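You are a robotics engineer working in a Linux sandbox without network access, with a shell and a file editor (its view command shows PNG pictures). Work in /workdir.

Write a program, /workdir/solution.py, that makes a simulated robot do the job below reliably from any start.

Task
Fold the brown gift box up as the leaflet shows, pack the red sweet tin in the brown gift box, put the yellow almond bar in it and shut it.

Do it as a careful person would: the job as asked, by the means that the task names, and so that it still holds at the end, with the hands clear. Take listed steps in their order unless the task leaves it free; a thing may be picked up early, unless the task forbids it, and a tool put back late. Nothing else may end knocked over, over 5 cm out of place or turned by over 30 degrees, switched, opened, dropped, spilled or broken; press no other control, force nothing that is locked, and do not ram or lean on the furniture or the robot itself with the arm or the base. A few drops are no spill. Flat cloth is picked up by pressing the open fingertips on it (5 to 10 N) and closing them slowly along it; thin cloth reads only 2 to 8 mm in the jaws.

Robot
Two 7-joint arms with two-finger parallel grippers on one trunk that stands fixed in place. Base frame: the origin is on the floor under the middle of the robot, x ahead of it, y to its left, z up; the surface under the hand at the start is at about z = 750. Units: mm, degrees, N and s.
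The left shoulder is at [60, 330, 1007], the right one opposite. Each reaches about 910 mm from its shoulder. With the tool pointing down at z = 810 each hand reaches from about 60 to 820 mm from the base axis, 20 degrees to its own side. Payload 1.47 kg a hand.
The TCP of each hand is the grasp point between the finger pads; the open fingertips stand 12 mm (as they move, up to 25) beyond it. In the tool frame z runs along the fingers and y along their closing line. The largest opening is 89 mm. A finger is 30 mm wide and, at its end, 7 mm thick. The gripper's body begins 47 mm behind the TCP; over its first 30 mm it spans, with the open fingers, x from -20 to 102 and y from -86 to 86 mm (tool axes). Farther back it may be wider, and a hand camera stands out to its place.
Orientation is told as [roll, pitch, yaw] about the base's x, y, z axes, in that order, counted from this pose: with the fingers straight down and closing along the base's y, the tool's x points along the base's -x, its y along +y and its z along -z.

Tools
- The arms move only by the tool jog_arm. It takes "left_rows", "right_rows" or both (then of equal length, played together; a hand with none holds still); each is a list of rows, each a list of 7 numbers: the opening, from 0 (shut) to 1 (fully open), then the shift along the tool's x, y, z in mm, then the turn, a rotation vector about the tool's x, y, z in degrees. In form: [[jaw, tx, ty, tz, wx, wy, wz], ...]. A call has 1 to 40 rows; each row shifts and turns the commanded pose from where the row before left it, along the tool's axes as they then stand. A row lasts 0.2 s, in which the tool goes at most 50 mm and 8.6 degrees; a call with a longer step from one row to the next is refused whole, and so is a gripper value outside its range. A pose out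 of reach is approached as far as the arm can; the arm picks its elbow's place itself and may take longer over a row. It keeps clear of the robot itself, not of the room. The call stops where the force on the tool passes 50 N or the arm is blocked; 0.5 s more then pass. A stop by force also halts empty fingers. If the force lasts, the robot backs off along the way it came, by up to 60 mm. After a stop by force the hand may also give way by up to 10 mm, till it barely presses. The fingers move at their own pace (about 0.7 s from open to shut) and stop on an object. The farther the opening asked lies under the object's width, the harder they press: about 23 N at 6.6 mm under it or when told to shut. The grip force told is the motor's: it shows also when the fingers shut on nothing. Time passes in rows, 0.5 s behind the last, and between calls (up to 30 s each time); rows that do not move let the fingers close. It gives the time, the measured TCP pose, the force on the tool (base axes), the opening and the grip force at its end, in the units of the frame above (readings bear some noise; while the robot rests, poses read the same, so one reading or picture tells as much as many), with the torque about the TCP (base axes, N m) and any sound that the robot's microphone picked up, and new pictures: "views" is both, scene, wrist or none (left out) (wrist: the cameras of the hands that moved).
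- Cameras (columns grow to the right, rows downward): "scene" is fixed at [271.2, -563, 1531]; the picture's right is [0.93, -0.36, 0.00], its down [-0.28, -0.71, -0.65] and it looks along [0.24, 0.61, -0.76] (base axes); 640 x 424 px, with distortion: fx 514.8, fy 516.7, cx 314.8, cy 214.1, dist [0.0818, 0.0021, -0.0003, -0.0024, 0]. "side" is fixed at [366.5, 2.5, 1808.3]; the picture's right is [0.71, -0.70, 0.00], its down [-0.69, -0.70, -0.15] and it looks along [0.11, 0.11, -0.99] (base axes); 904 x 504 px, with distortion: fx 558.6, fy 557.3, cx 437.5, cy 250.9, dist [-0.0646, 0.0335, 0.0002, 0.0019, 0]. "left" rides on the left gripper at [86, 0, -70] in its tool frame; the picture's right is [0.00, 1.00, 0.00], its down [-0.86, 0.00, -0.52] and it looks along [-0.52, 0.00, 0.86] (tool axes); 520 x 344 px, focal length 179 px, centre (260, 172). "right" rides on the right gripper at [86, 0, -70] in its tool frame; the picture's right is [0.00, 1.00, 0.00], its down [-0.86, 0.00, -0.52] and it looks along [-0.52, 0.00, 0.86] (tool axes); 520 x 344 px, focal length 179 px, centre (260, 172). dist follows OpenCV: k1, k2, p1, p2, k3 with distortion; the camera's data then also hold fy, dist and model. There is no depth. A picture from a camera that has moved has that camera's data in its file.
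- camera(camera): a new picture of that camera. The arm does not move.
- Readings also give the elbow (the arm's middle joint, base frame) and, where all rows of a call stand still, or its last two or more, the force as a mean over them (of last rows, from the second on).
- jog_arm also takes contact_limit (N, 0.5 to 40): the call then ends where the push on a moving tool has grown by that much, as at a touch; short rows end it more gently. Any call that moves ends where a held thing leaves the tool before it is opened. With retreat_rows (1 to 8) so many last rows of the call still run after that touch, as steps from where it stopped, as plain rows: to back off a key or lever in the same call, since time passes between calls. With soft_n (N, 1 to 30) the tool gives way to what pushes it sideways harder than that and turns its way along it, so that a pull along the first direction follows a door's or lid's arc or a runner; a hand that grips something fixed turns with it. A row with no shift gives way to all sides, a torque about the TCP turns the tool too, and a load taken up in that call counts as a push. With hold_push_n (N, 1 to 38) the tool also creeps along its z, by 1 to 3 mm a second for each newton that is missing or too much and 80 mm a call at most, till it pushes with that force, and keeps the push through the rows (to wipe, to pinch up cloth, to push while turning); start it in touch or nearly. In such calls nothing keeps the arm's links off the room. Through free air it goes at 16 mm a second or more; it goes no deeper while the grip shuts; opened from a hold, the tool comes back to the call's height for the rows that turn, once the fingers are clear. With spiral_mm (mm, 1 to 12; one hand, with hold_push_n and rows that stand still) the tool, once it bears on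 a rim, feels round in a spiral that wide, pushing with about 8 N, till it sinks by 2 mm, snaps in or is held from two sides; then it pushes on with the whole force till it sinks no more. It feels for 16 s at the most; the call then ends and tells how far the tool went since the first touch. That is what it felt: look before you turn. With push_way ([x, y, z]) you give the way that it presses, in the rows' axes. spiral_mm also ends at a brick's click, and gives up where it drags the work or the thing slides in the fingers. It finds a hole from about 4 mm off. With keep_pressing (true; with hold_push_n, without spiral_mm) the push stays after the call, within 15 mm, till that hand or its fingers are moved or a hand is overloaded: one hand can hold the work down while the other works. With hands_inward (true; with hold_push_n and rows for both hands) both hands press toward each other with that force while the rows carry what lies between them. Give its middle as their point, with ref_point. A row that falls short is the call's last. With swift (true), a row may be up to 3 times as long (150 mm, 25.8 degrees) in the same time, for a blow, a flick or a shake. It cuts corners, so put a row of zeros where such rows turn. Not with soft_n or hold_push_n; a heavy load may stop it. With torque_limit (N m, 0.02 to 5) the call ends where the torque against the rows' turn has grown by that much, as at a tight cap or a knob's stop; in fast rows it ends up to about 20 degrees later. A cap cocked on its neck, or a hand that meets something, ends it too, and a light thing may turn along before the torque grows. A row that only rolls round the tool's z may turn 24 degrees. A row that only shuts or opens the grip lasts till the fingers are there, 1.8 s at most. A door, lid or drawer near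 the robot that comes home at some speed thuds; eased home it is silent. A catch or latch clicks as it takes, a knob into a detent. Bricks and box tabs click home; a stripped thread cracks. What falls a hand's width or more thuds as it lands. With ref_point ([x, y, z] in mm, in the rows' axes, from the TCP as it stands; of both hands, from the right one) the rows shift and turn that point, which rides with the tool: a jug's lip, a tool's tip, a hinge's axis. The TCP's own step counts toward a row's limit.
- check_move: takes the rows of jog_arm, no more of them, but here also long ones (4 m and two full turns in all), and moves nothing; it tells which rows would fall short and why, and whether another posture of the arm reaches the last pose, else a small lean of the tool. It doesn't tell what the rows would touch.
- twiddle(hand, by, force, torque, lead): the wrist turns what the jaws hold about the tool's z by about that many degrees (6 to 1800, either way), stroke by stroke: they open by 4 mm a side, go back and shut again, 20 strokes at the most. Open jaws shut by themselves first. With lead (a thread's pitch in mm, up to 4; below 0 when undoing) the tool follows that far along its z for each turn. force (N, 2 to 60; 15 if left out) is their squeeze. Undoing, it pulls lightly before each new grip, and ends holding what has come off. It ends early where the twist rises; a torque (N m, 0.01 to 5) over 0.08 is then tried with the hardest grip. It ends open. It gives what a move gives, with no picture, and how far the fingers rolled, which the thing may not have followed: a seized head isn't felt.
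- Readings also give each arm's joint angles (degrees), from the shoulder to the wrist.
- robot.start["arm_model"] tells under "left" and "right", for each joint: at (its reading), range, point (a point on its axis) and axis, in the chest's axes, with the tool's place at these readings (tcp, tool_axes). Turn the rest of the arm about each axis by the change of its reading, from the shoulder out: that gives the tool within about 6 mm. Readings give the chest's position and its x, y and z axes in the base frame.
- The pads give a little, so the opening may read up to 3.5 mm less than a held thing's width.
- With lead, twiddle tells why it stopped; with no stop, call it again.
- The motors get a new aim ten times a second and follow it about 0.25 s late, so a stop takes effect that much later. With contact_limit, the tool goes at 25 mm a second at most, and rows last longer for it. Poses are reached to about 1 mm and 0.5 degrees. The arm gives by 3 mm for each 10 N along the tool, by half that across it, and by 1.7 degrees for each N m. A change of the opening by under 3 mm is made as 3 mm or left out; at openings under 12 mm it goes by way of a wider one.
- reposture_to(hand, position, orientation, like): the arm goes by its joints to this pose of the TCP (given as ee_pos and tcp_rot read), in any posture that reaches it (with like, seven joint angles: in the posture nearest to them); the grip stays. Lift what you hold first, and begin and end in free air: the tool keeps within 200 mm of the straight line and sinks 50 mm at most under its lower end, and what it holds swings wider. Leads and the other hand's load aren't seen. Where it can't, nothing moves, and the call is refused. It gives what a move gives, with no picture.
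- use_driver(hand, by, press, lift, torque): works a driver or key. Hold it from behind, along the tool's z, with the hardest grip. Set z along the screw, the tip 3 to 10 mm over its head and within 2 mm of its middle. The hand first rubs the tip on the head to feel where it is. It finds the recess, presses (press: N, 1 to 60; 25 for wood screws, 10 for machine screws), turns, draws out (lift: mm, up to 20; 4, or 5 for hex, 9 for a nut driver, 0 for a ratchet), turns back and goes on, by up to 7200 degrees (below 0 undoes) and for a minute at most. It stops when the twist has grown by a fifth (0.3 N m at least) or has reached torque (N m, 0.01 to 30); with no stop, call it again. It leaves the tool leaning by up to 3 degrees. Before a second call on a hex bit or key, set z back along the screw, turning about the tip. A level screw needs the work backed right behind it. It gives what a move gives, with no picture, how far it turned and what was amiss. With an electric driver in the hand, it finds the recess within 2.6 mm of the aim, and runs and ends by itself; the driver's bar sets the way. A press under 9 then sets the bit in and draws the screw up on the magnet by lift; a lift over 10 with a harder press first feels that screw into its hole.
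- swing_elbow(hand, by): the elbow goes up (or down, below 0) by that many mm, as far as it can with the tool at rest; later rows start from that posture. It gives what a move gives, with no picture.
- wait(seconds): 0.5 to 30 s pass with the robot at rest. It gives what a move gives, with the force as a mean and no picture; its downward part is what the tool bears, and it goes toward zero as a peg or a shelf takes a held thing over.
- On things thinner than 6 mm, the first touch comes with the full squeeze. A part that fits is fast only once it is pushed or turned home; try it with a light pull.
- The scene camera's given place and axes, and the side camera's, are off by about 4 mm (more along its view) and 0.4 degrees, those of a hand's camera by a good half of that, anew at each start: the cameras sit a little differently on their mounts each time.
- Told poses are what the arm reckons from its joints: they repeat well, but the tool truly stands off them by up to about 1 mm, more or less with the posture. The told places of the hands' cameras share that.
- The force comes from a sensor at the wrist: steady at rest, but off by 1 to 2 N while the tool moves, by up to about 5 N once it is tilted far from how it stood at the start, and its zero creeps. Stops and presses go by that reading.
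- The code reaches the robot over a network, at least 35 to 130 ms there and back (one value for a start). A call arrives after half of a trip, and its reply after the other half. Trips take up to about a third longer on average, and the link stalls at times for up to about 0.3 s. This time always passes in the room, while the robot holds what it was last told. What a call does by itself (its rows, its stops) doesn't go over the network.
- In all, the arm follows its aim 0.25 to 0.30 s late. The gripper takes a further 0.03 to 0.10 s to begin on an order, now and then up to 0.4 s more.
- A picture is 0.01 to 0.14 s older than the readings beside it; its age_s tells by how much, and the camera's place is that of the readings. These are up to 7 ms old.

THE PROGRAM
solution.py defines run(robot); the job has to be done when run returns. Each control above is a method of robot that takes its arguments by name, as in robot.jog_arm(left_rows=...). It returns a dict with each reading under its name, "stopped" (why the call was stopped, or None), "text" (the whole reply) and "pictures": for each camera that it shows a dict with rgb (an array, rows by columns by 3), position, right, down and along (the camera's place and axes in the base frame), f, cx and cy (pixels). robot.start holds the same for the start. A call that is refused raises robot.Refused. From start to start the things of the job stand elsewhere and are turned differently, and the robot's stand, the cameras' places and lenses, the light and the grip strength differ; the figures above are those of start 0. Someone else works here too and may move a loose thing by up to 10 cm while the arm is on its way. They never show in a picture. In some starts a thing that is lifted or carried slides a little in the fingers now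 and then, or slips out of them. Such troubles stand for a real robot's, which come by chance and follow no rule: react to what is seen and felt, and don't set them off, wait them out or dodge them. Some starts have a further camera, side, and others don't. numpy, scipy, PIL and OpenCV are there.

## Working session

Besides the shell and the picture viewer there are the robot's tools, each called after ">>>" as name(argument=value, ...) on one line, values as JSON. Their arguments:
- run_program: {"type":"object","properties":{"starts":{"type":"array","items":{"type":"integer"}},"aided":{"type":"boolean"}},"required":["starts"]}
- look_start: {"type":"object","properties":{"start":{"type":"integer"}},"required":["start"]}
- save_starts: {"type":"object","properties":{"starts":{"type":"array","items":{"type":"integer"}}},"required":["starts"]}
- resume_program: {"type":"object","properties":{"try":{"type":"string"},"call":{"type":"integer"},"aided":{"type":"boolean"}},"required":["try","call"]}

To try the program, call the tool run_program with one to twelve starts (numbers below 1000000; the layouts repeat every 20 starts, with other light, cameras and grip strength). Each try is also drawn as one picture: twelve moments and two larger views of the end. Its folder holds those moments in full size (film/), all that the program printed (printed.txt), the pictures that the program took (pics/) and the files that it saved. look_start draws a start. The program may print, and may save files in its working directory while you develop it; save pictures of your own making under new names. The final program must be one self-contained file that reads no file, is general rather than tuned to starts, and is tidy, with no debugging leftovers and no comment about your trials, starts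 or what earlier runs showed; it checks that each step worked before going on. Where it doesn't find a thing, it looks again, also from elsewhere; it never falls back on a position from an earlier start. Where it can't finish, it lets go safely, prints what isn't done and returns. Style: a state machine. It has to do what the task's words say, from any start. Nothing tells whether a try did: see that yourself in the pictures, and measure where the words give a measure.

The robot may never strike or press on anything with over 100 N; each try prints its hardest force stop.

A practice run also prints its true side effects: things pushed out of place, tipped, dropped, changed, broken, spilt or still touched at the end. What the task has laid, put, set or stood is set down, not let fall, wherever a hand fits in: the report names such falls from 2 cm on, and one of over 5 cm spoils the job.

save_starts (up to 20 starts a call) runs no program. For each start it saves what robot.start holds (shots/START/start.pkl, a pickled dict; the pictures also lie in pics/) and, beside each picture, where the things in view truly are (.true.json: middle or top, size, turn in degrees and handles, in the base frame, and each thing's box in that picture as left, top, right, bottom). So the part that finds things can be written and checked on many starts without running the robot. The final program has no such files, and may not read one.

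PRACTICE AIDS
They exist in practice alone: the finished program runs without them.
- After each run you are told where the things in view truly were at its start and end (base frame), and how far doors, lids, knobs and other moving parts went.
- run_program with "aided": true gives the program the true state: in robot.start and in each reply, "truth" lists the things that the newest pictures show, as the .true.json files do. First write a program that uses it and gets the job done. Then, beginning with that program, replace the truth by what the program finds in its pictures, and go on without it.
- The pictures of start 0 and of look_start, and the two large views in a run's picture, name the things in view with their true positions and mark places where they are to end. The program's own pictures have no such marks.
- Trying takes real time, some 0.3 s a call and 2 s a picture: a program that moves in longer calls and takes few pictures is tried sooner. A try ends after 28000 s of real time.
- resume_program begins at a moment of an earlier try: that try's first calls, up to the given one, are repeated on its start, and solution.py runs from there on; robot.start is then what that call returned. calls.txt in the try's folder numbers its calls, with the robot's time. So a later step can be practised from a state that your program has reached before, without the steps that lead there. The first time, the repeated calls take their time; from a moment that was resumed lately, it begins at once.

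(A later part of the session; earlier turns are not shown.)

View /workdir/w/fit.png

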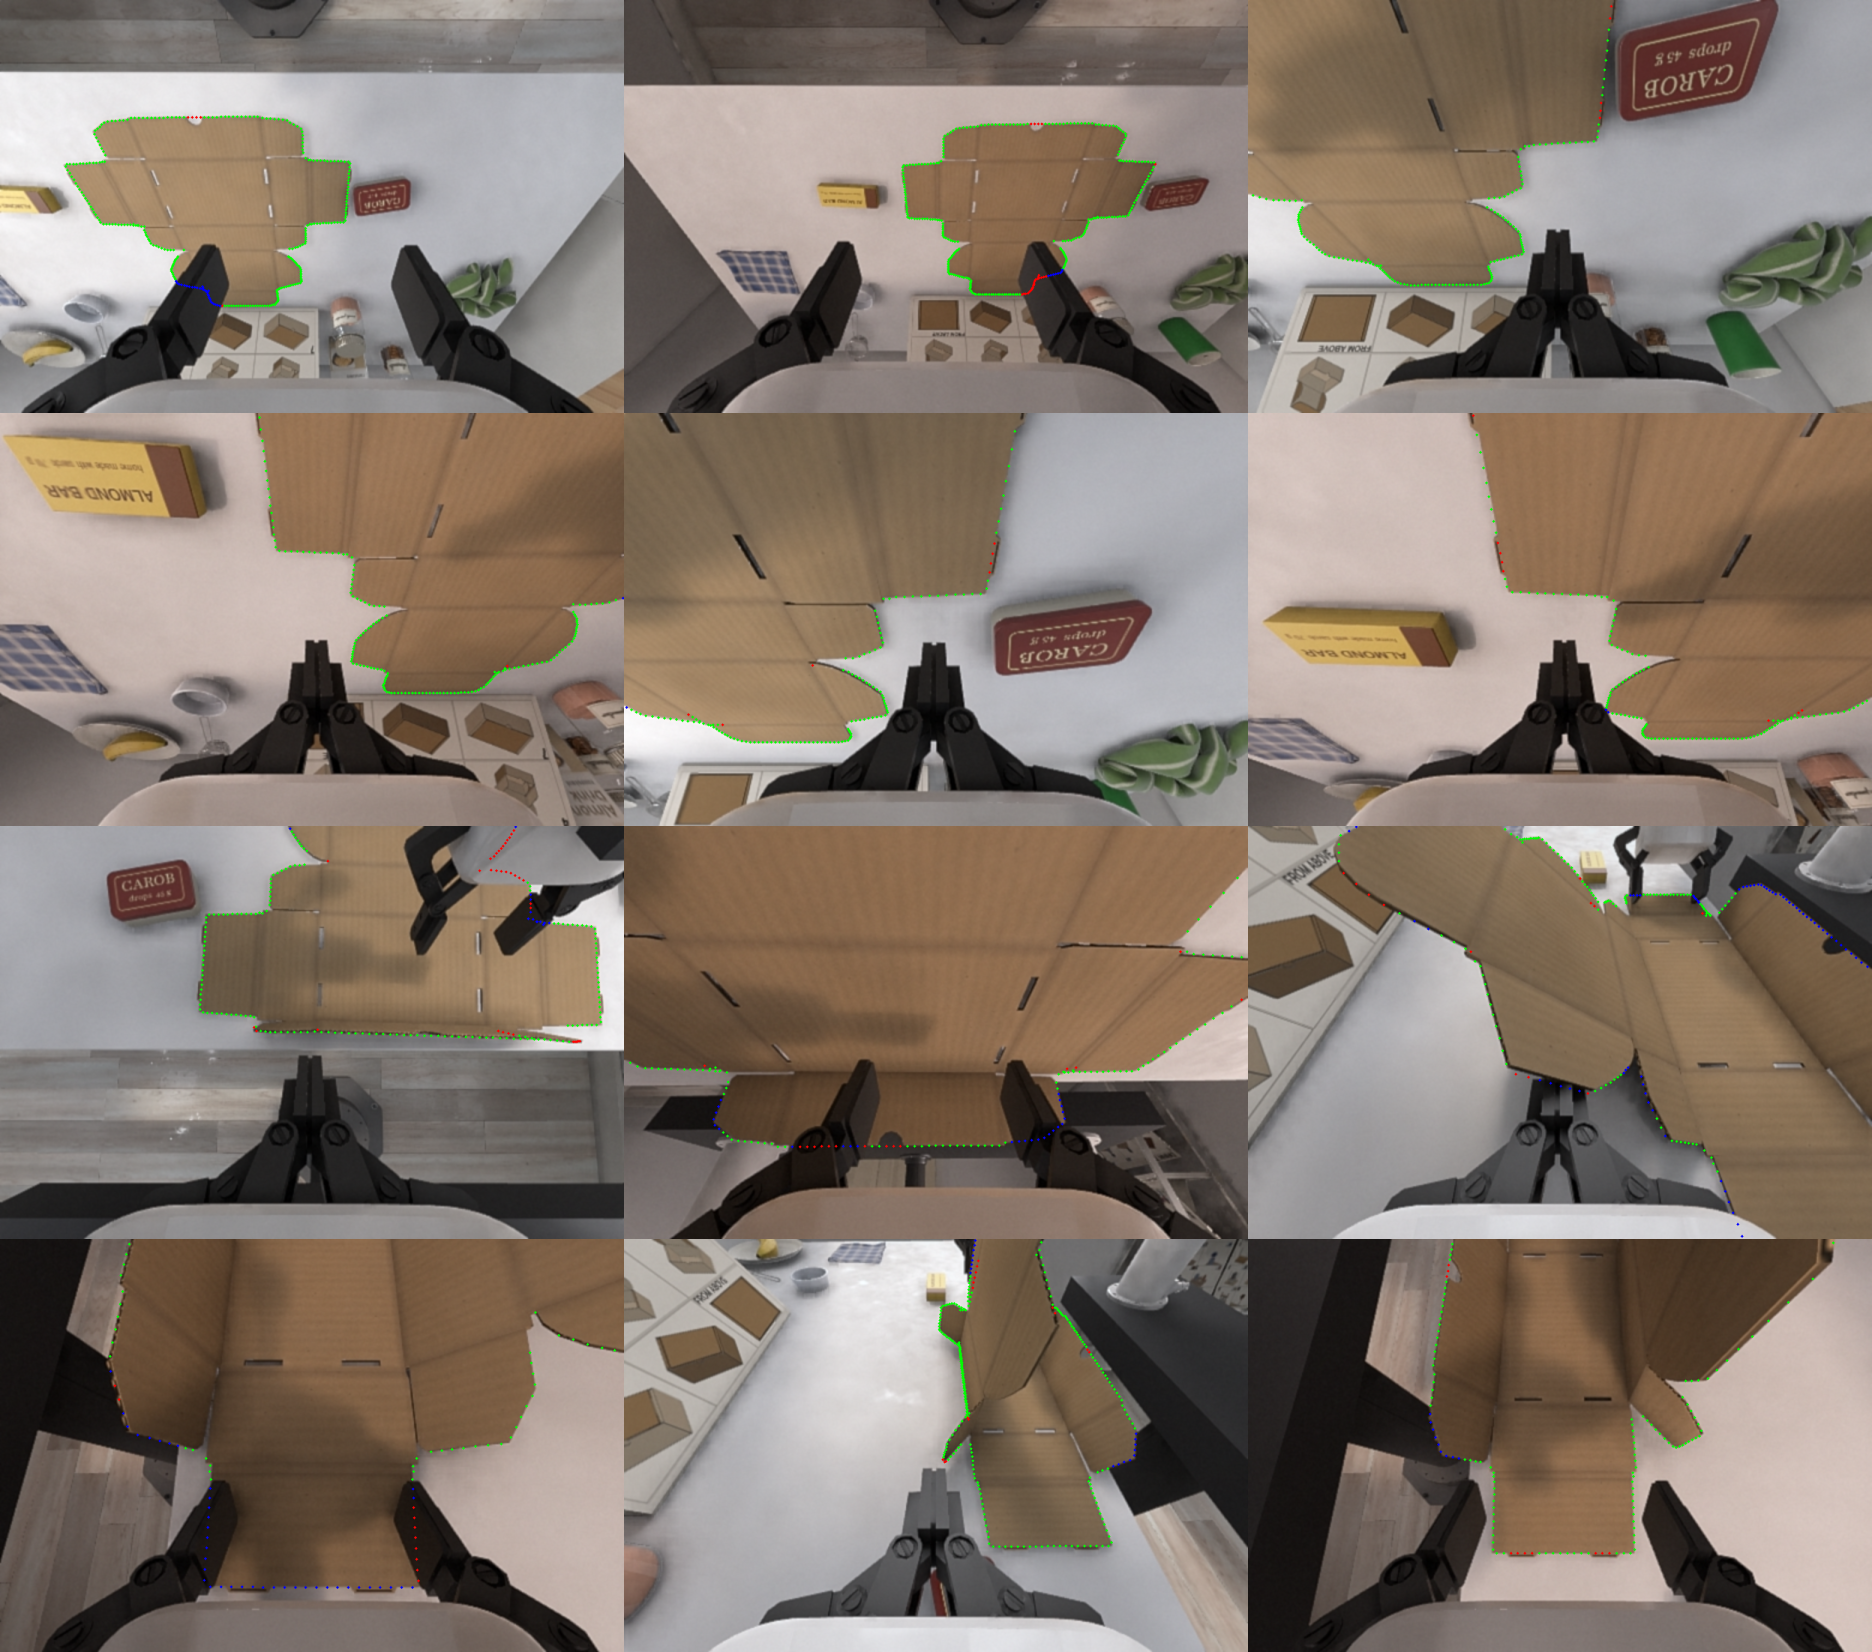

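```bash
cd /workdir; wc -l src/*.py; cat src/a_geo.py
```

```text
  144 src/a_geo.py
  120 src/b_arms.py
   21 src/c_truth.py
  214 src/c_vis.py
  427 src/d_job.py
   99 src/mock.py
   18 src/r_run.py
   16 src/t1.py
   44 src/vtest.py
   33 src/x_debug.py
 1136 total
"""Fold a card gift box, pack a tin and a bar in it and shut it.

Units are mm, degrees, N and s. The box's own frame has its origin in the middle of
its floor, X toward the lid, Y to the left and Z up from the table.
"""
import math
import re

import cv2
import numpy as np
from scipy import ndimage
from scipy.spatial.transform import Rotation

TABLE = 750.0
SIDE = {'left': 1, 'right': -1}
FULL_OPENING = 88.8
POINTING_DOWN = np.diag([-1.0, 1.0, -1.0])


class Trouble(Exception):
    """A step did not come out as it should."""


# ---------------------------------------------------------------- geometry

def vec(*values):
    return np.array(values, float)


def sin(angle):
    return math.sin(math.radians(angle))


def cos(angle):
    return math.cos(math.radians(angle))


def turn(x, y, z):
    return Rotation.from_rotvec([x, y, z], degrees=True).as_matrix()


# A hand's pose is [x, y, z, lean x, lean y, yaw, opening in mm]: the place of the TCP, the
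# way that the top of the hand leans, and its turn (0 with its camera toward the robot).

def attitude(pose):
    return turn(-pose[4], pose[3], 0) @ turn(0, 0, pose[5]) @ POINTING_DOWN


def pose_of(position, axes, like):
    """The pose with these tool axes, with its opening and its whole turns of yaw as in `like`."""
    up = -axes[:, 2]
    lean = up[:2] / max(np.hypot(*up[:2]), 1e-9) * math.degrees(math.acos(min(1, up[2])))
    toward_robot = turn(-lean[1], lean[0], 0).T @ -axes[:, 0]
    yaw = math.degrees(math.atan2(toward_robot[1], toward_robot[0]))
    return np.r_[position, lean, yaw + 360 * round((like[5] - yaw) / 360), like[6]]


def finger_reach(opening):
    """How far the fingertips stand beyond the TCP."""
    return math.sqrt(55.0 ** 2 - (opening / 2 - 8.9) ** 2) - 30.0


def shifted(pose, by=(0, 0, 0), opening=None):
    return np.r_[pose[:3] + by, pose[3:6], pose[6] if opening is None else opening]


class Frame:
    """A frame on the table. With side -1 it is mirrored, so that +Y is to the right."""

    def __init__(self, x, y, yaw, side=1):
        self.origin, self.yaw, self.side = vec(x, y, TABLE), yaw, side
        self.axes = turn(0, 0, yaw) @ np.diag([1, side, 1])
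        self.hand = 'left' if side > 0 else 'right'

    def toward(self, side):
        return Frame(*self.origin[:2], self.yaw, side)

    @property
    def opposite(self):
        return self.toward(-self.side)

    def point(self, *local):
        return self.origin + self.axes @ vec(*local)

    def local(self, point):
        return self.axes.T @ (np.asarray(point, float) - self.origin)

    def pose(self, at, lean=(0, 0), yaw=0, opening=0, spot=(0, 0)):
        """The pose that brings a spot of the fingertips (tool x, y from their middle) to `at`."""
        pose = np.r_[0, 0, 0, (self.axes @ vec(*lean, 0))[:2], yaw * self.side + self.yaw, opening]
        pose[:3] = self.point(*at) - attitude(pose) @ vec(spot[0], spot[1] * self.side, finger_reach(opening))
        return pose

    def moved(self, pose, *by):
        return shifted(pose, self.axes @ vec(*by))

    def swung(self, pose, about, *by):
        """The pose turned about a point of this frame, by a rotation vector in its axes."""
        rotation, centre = self.axes @ turn(*by) @ self.axes.T, self.point(*about)
        return pose_of(centre + rotation @ (pose[:3] - centre), rotation @ attitude(pose), pose)


def across(*half):
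    """An outline that is symmetric about the X axis, from its left half."""
    return list(half) + [(x, -y) for x, y in reversed(half)]


def cut_blank():
    """Each panel's parent, a point of its crease, the way it extends from there, and its outline."""
    panels = {
        'floor': (None, (0, 0), (1, 0), across((-64, 97.7), (64, 97.7))),
        'front': ('floor', (-64, 0), (-1, 0), across((-127, 94.5), (-64, 94.5))),
        'back': ('floor', (64, 0), (1, 0), across((64, 94.5), (127, 94.5))),
        'lid': ('back', (127, 0), (1, 0), across((127, 87), (251.5, 87))),
        'tuck': ('lid', (251.5, 0), (1, 0), across((251.5, 82), (289.5, 82), (303.5, 76), (309.5, 62))),
    }
    ear = [(67, 94.5), (67, 150), (71, 154.5), (108.5, 154.5), (122.5, 130), (125, 94.5)]
    wing = [(130, 87), (134, 102), (145, 115), (154, 123), (169, 133), (183, 141), (226, 141), (246, 87)]
    for s in (1, -1):
        for name, parent, crease, outline in (
                ('front ear', 'front', 94.5, [(-x, y) for x, y in ear]),
                ('back ear', 'back', 94.5, ear),
                ('wing', 'lid', 87, wing),
                ('outer', 'floor', 97.7, [(-65, 97.7), (-65, 161), (65, 161), (65, 97.7)]),
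                ('top', ('outer', s), 161, [(-62, 161), (-62, 168.3), (62, 168.3), (62, 161)]),
                ('inner', ('top', s), 168.3, [(-61, 168.3), (-58, 229), (58, 229), (61, 168.3)])):
            panels[name, s] = (parent, (0, crease * s), (0, s), [(x, y * s) for x, y in outline])
    return panels


PANELS = cut_blank()


def fold_blank(angles):
    """The outline of each panel in the box's frame, with its creases folded by these angles."""
    placed, outlines = {None: (np.eye(3), vec(0, 0, 1.5))}, {}
    for name, (parent, crease, (dx, dy), outline) in PANELS.items():
        rotation, offset = placed[parent]
        angle = angles.get(name, 0)
        folded = rotation @ turn(dy * angle, -dx * angle, 0)
        placed[name] = folded, offset + (rotation - folded) @ vec(*crease, 0)
        outlines[name] = np.array(outline, float) @ folded[:, :2].T + placed[name][1]
    return outlines
```

```bash
cd /workdir; cat src/b_arms.py; cat src/c_vis.py
```

```text
# ---------------------------------------------------------------- arms

class Arms:
    """Moves the hands along lists of poses, and keeps track of where they are told to be."""

    GIVE = 0.45  # mm that a pressing hand is held back from its aim by each newton

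    def __init__(self, robot):
        self.robot, self.reading = robot, robot.start
        self.aim = {hand: vec(0, 0, 0, 0, 0, 0, self.opening(hand)) for hand in SIDE}
        self.aim = {hand: self.measured(hand) for hand in SIDE}
        self.unsure, self.clicks = set(), 0

    def force(self, hand):
        return vec(*self.reading[hand + '_force'])

    def opening(self, hand):
        return min(FULL_OPENING, self.reading[hand + '_gripper_width'])

    def measured(self, hand):
        rotation = Rotation.from_euler('xyz', self.reading[hand + '_tcp_rot'], degrees=True).as_matrix()
        return pose_of(self.reading[hand + '_ee_pos'], rotation @ POINTING_DOWN, self.aim[hand])

    def fingertip(self, frame, spot=(0, 0)):
        """Where a spot of the fingertips of the frame's hand is, in that frame."""
        pose = self.measured(frame.hand)
        reach = finger_reach(self.opening(frame.hand))
        return frame.local(pose[:3] + attitude(pose) @ vec(spot[0], spot[1] * frame.side, reach))

    def call(self, control, **arguments):
        try:
            self.reading = getattr(self.robot, control)(**arguments)
        except self.robot.Refused as refusal:
            raise Trouble(f'the robot refused a move ({refusal})')
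        self.clicks += sum(line.count('click') for line in re.findall(r'heard:.*', self.reading['text']))
        return self.reading

    def rows_along(self, hand, way, step, swing):
        path = [self.aim[hand]]
        for goal in way:
            start = path[-1]
            change = goal[:6] - start[:6]
            count = max(1, math.ceil(max(np.linalg.norm(change[:3]) / step,
                                         (np.linalg.norm(change[3:5]) + abs(change[5])) / swing) - 1e-6))
            path += [np.r_[start[:6] + change * k / count, goal[6]] for k in range(1, count + 1)]
        return path[1:]

    def move(self, ways, step=40, swing=8, rest=0, **options):
        """Play the ways (hand: poses) together. Tells whether they were played to their end."""
        paths = {hand: self.rows_along(hand, way, step, swing) for hand, way in ways.items()}
        count = max(map(len, paths.values())) + rest
        paths = {hand: path + path[-1:] * (count - len(path)) for hand, path in paths.items()}
        done = 0
        for _ in range(count // 40 + 5):
            parts = {hand: [self.aim[hand]] + path[done:done + 40] for hand, path in paths.items()}
            rows = {hand + '_rows': [self.row(a, b) for a, b in zip(part, part[1:])] for hand, part in parts.items()}
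            reply = self.call('jog_arm', **rows, **options)
            self.take_stock(parts, 'hold_push_n' in options)
            stop = reply['stopped']
            if 'out of reach' in reply['text']:
                raise Trouble('a pose was out of reach')
            if stop and 'left the tool' in stop:
                if options.get('hold_push_n') or self.carrying:
                    return False
                done += max(1, int(re.search(r'row (\d+)', stop).group(1)) - 1)
            elif stop and 'contact_limit' in options:
                return False
            elif stop:
                raise Trouble(stop)
            else:
                done += 40
            if done >= count:
                return True
            for hand, path in paths.items():
                path[done] = self.rows_along(hand, [path[done]], step * 1.2, swing * 1.05)[0]
        raise Trouble('a move kept being stopped')

    carrying = False

    @staticmethod
    def row(start, end):
        axes = attitude(start).T
        rotation = Rotation.from_matrix(axes @ attitude(end)).as_rotvec(degrees=True)
        return [float(v) for v in np.r_[end[6] / FULL_OPENING, axes @ (end[:3] - start[:3]), rotation]]

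    def take_stock(self, parts, pressing):
        """Work out the robot's own aim after a call: stops and presses move it off the one given."""
        for hand, part in parts.items():
            self.aim[hand] = part[-1]
            pose = self.measured(hand)
            if pressing:
                self.aim[hand] = shifted(pose, -self.GIVE * self.force(hand))
                self.unsure.add(hand)
            elif (hand in self.unsure and np.linalg.norm(self.force(hand)) < 5
                  and np.linalg.norm(pose[:3] - part[0][:3]) > 15):
                self.aim[hand] = pose
                self.unsure.discard(hand)
        if self.reading['stopped'] or 'out of reach' in self.reading['text']:
            self.aim = {hand: self.measured(hand) for hand in SIDE}
            self.unsure = set(SIDE)

    def go(self, frame, *way, **options):
        return self.move({frame.hand: way}, **options)

    def fly(self, ways, **options):
        return self.move(ways, step=80, swing=18, swift=True, **options)

    def press(self, frame, force, way=(0, 0, -1), rest=2):
        """Push along `way` with this force, and keep it up until the hand is moved."""
        pose = self.aim[frame.hand]
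        self.go(frame, pose, rest=rest, hold_push_n=force, keep_pressing=True,
                push_way=[float(v) for v in attitude(pose).T @ frame.axes @ vec(*way)])

    def back_off(self, frame, *by):
        self.go(frame, frame.moved(self.measured(frame.hand), *by))

    def wait(self, seconds):
        self.call('wait', seconds=seconds)


# ---------------------------------------------------------------- vision

class Shape:
    """A thing made of flat panels joined by creases, with the range of hues that it shows."""

    def __init__(self, panels, hues, height, thickness=0):
        self.panels, self.hues, self.height, self.thickness = panels, hues, height, thickness
        self.rims = {name: self.along_rim(np.array(panel[3], float)) for name, panel in panels.items()}

    @staticmethod
    def along_rim(outline):
        """Points along a convex outline, and the way out of it at each."""
        points, outward = [], []
        for start, end in zip(outline, np.roll(outline, -1, 0)):
            length = np.linalg.norm(end - start)
            count = math.ceil(length / 6)
            normal = vec(end[1] - start[1], start[0] - end[0]) / length
            points += [start + (end - start) * (k + 0.5) / count for k in range(count)]
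            outward += [normal * np.sign(normal @ (start - outline.mean(0)))] * count
        return np.array(points), np.array(outward)

    def placed(self, frame, angles):
        """Each panel's axes and origin, with its creases folded by these angles."""
        placed = {None: (frame.axes, frame.point(0, 0, self.height))}
        for name, (parent, crease, (dx, dy), _) in self.panels.items():
            axes, origin = placed[parent]
            folded = axes @ turn(dy * angles.get(name, 0), -dx * angles.get(name, 0), 0)
            placed[name] = folded, origin + (axes - folded) @ vec(*crease, 0)
        del placed[None]
        return placed

    def surface(self, frame, angles):
        """Points spread over all panels."""
        points = []
        for name, (axes, origin) in self.placed(frame, angles).items():
            rim = self.rims[name][0]
            middle, count = rim.mean(0), round(cv2.contourArea(rim.astype(np.float32)) ** 0.5 / 8)
            for k in range(count):
                points.append(origin + axes[:, :2] @ (middle + (rim[k * len(rim) // count] - middle) * (0.8, 0.45)[k % 2]))
        return np.array(points)

    def covers(self, placed, eye, points):
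        """Whether the rays from the eye through these points meet any panel."""
        hit = np.zeros(len(points), bool)
        for name, (axes, origin) in placed.items():
            start, rays = (eye - origin) @ axes, (points - eye) @ axes
            reach = -start[2] / (rays[:, 2] + 1e-9)
            rim, outward = self.rims[name]
            beyond = (start[:2] + reach[:, None] * rays[:, :2]) @ outward.T - (rim * outward).sum(1)
            hit |= (reach > 0) & (beyond.max(1) < 2 * self.thickness / 3)
        return hit

    def hangs_on(self, name, crease):
        return name is not None and (name == crease or self.hangs_on(self.panels[name][0], crease))


def block(length, width, height, hues):
    """The shape of a plain block, and the angles that fold its sides down from its top."""
    x, y = length / 2, width / 2
    panels = {'top': (None, (0, 0), (1, 0), across((-x, y), (x, y)))}
    for s in (1, -1):
        panels['end', s] = ('top', (s * x, 0), (s, 0), across((s * x, y), (s * (x + height), y)))
        panels['side', s] = ('top', (0, s * y), (0, s), [(-x, s * y), (x, s * y), (x, s * (y + height)), (-x, s * (y + height))])
    return Shape(panels, hues, height), {name: -90 for name in panels if name != 'top'}


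class View:
    """A picture, with the place of its camera."""

    def __init__(self, camera, picture, white=None):
        self.camera, self.picture, self.on_hand = camera, picture, camera in SIDE
        self.told_axes = np.array([picture[key] for key in ('right', 'down', 'along')], float).T
        self.mount(np.zeros(6))
        red, green, blue = np.log(cv2.GaussianBlur(picture['rgb'].astype(np.float32), (0, 0), 0.7) + 4).transpose(2, 0, 1)
        tones = np.array([red - blue, green - blue, blue])
        if white is None:
            table = np.stack(np.meshgrid(np.arange(400, 700, 10.0), np.arange(-450, 450, 10.0), TABLE), -1).reshape(-1, 3)
            seen = np.array([self.sample(tone, table) for tone in tones]).T
            seen = seen[~np.isnan(seen[:, 0])]
            white = np.median(seen[seen[:, 2] >= np.median(seen[:, 2])], 0) if len(seen) else vec(0, 0, 5.2)
        self.white = white
        redness, greenness, self.light = tones - white[:, None, None]
        self.hue, self.colour = np.degrees(np.arctan2(greenness, redness)), np.hypot(redness, greenness)

    def mount(self, error):
        """Correct the camera's place by a shift and a turn in its own axes."""
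        self.place = self.picture['position'] + self.told_axes @ error[:3]
        self.axes = self.told_axes @ turn(*error[3:])

    def sample(self, image, points):
        """The image's values where these points show; NaN where they are out of view."""
        local = (points - self.place) @ self.axes
        x, y = np.moveaxis(local[..., :2] / np.maximum(local[..., 2:], 1e-3), -1, 0)
        k1, k2, p1, p2, k3 = self.picture.get('dist', np.zeros(5))
        r2 = np.minimum(x * x + y * y, 4)
        bulge = 1 + r2 * (k1 + r2 * (k2 + r2 * k3))
        column = (x * bulge + 2 * p1 * x * y + p2 * (r2 + 2 * x * x)) * self.picture['f'] + self.picture['cx']
        row = (y * bulge + p1 * (r2 + 2 * y * y) + 2 * p2 * x * y) * self.picture.get('fy', self.picture['f']) + self.picture['cy']
        return ndimage.map_coordinates(image, [row - 0.5, column - 0.5], order=1, cval=np.nan)

    def paint(self, hues):
        """1 where the picture has one of these hues, 0 elsewhere, and NaN where a gripper may be in the way."""
        within = np.clip(np.minimum(self.hue - hues[0], hues[1] - self.hue) / 3 + 0.5, 0, 1)
        paint = np.clip((self.colour - 0.16) / 0.14, 0, 1) * within
        paint[(self.light < -1.4) & (self.colour < 0.3)] = np.nan
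        if self.on_hand:
            paint[int(0.85 * len(paint)):] = np.nan
        return paint


def search(shape, angles, views, xs, ys, yaws):
    """The place on a grid where most of the shape's surface shows in its colour, and how much does."""
    grid = np.stack(np.meshgrid(xs, ys, 0), -1).reshape(-1, 1, 3)
    paints, best = [view.paint(shape.hues) for view in views], (-1, None)
    for yaw in yaws:
        points = grid + shape.surface(Frame(0, 0, yaw), angles)
        seen = np.hstack([view.sample(paint, points) for view, paint in zip(views, paints)])
        share = np.nansum(seen, 1) / ((~np.isnan(seen)).sum(1) + 0.15 * points.shape[1])
        if share.max() > best[0]:
            best = share.max(), Frame(*grid[share.argmax(), 0, :2], yaw)
    return best


def outline_errors(shape, placed, view, paint, reach):
    """Where the shape should stand out against its background: the points, their panels, the way out
    of the shape there (one pixel long), and by how many pixels the picture's edge lies beyond them."""
    names = [name for name in placed for _ in shape.rims[name][0]]
    points, outward, normals = (np.vstack(part) for part in zip(*[
        (origin + shape.rims[name][0] @ axes[:, :2].T, shape.rims[name][1] @ axes[:, :2].T,
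         np.tile(axes[:, 2], (len(shape.rims[name][0]), 1))) for name, (axes, origin) in placed.items()]))
    rays = points - view.place
    across_ray = np.cross(rays, np.cross(normals, outward))
    across_ray *= (np.sign((across_ray * outward).sum(1)) / np.linalg.norm(across_ray, axis=1))[:, None]
    points = points + across_ray * np.abs((across_ray * normals).sum(1, keepdims=True)) * shape.thickness / 2
    pixel = across_ray * np.linalg.norm(rays, axis=1, keepdims=True) / view.picture['f']
    free = ~np.isnan(view.sample(view.hue, points)) & (np.linalg.norm(rays, axis=1) > 60)
    for gap in (2, 5):
        free[free] = ~shape.covers(placed, view.place, (points + across_ray * shape.thickness + gap * pixel)[free])
    points, pixel, names = points[free], pixel[free], [name for name, keep in zip(names, free) if keep]
    steps = np.arange(-reach - 3, reach + 3, 0.5) + 0.25
    profile = view.sample(paint, points[:, None] + steps[:, None] * pixel[:, None])
    means = np.lib.stride_tricks.sliding_window_view(profile, 6, axis=1).mean(2)
    inside, outside, offsets = means[:, :-6], means[:, 6:], steps[6:-5] - 0.25
    drop = np.nan_to_num(inside - outside)
    best = np.arange(len(points)), (drop * (1 - 0.3 * (offsets / reach) ** 2)).argmax(1)
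    errors = np.where(drop[best] > 0.6, offsets[best[1]] + 3 * (inside + outside - 1)[best], np.inf)
    errors[np.isnan(profile[:, len(steps) // 2 - 4:len(steps) // 2 + 4]).any(1) & np.isinf(errors)] = np.nan
    return points, names, pixel, errors


class Fit:
    """A shape's place, and the angles of its loose creases, fitted to its outline in some views.
    The errors of the cameras' mounts are fitted along, starting from what is known of them."""

    def __init__(self, shape, views, frame, angles, loose, mounts, spread=10):
        creases, known = list(loose), len(mounts.errors)
        guess = np.r_[mounts.errors, frame.origin[:2], frame.yaw, [angles.get(name, 0) for name in creases]]
        prior = np.diag(np.r_[np.zeros(known), 1 / vec(spread, spread, spread / 3, *loose.values()) ** 2])
        prior[:known, :known] = np.linalg.inv(mounts.doubt)
        paints, state = [view.paint(shape.hues) for view in views], guess.copy()
        for reach in (20, 16, 12, 9, 6, 5, 4, 4, None):
            self.frame = Frame(*state[known:known + 3])
            self.angles = {**angles, **dict(zip(creases, state[known + 3:]))}
            if reach is None:
                break
            placed = shape.placed(self.frame, self.angles)
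            normal, pull, self.matched, self.expected = prior.copy(), prior @ (guess - state), 0, 0
            for view, paint in zip(views, paints):
                own = mounts.part(view.camera)
                view.mount(state[own])
                points, names, pixel, errors = outline_errors(shape, placed, view, paint, reach)
                slope = pixel / (pixel ** 2).sum(1, keepdims=True)

                def turning(centre, axis):
                    return np.radians(np.cross(points - centre, slope) @ axis)

                rates = np.zeros((len(points), len(state)))
                rates[:, own] = -np.c_[slope @ view.axes, turning(view.place, view.axes)]
                rates[:, known:known + 3] = np.c_[slope[:, :2], turning(self.frame.origin, vec(0, 0, 1))]
                for k, crease in enumerate(creases):
                    (axes, origin), (_, at, (dx, dy), _) = placed[crease], shape.panels[crease]
                    moved = {name: shape.hangs_on(name, crease) for name in placed}
                    rates[:, known + 3 + k] = (turning(origin + axes @ vec(*at, 0), axes @ vec(dy, -dx, 0))
                                               * [moved[name] for name in names])
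                found = np.isfinite(errors)
                weights = 1 / (1 + (errors[found] / (reach / 4)) ** 2) / (reach / 1.6) ** 2
                normal += rates[found].T * weights @ rates[found]
                pull += rates[found].T * weights @ errors[found]
                self.matched += (np.abs(errors) < 2).sum()
                self.expected += (~np.isnan(errors)).sum()
            doubt = np.linalg.inv(normal)
            state += doubt @ pull
        self.mounts = Mounts(state[:known], doubt[:known, :known])
        self.doubt = dict(zip(['x', 'y', 'yaw'] + creases, np.sqrt(np.diag(doubt))[known:]))
        self.share = self.matched / max(self.expected, 1)


class Mounts:
    """What is known of how far each camera sits off its told place: a shift and a turn, with their covariance."""

    CAMERAS = {'left': 0.6, 'right': 0.6, 'scene': 1, 'side': 1}

    def __init__(self, errors=None, doubt=None):
        usual = np.concatenate([size * vec(3, 3, 5, 0.35, 0.35, 0.35) for size in self.CAMERAS.values()])
        self.errors = 0 * usual if errors is None else errors
        self.doubt = np.diag(usual ** 2) if doubt is None else doubt + np.diag((usual * 0.1) ** 2)

    def part(self, camera):
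        first = 6 * list(self.CAMERAS).index(camera)
        return slice(first, first + 6)


BOX = Shape(PANELS, (24, 36), 1.5, thickness=3)
```

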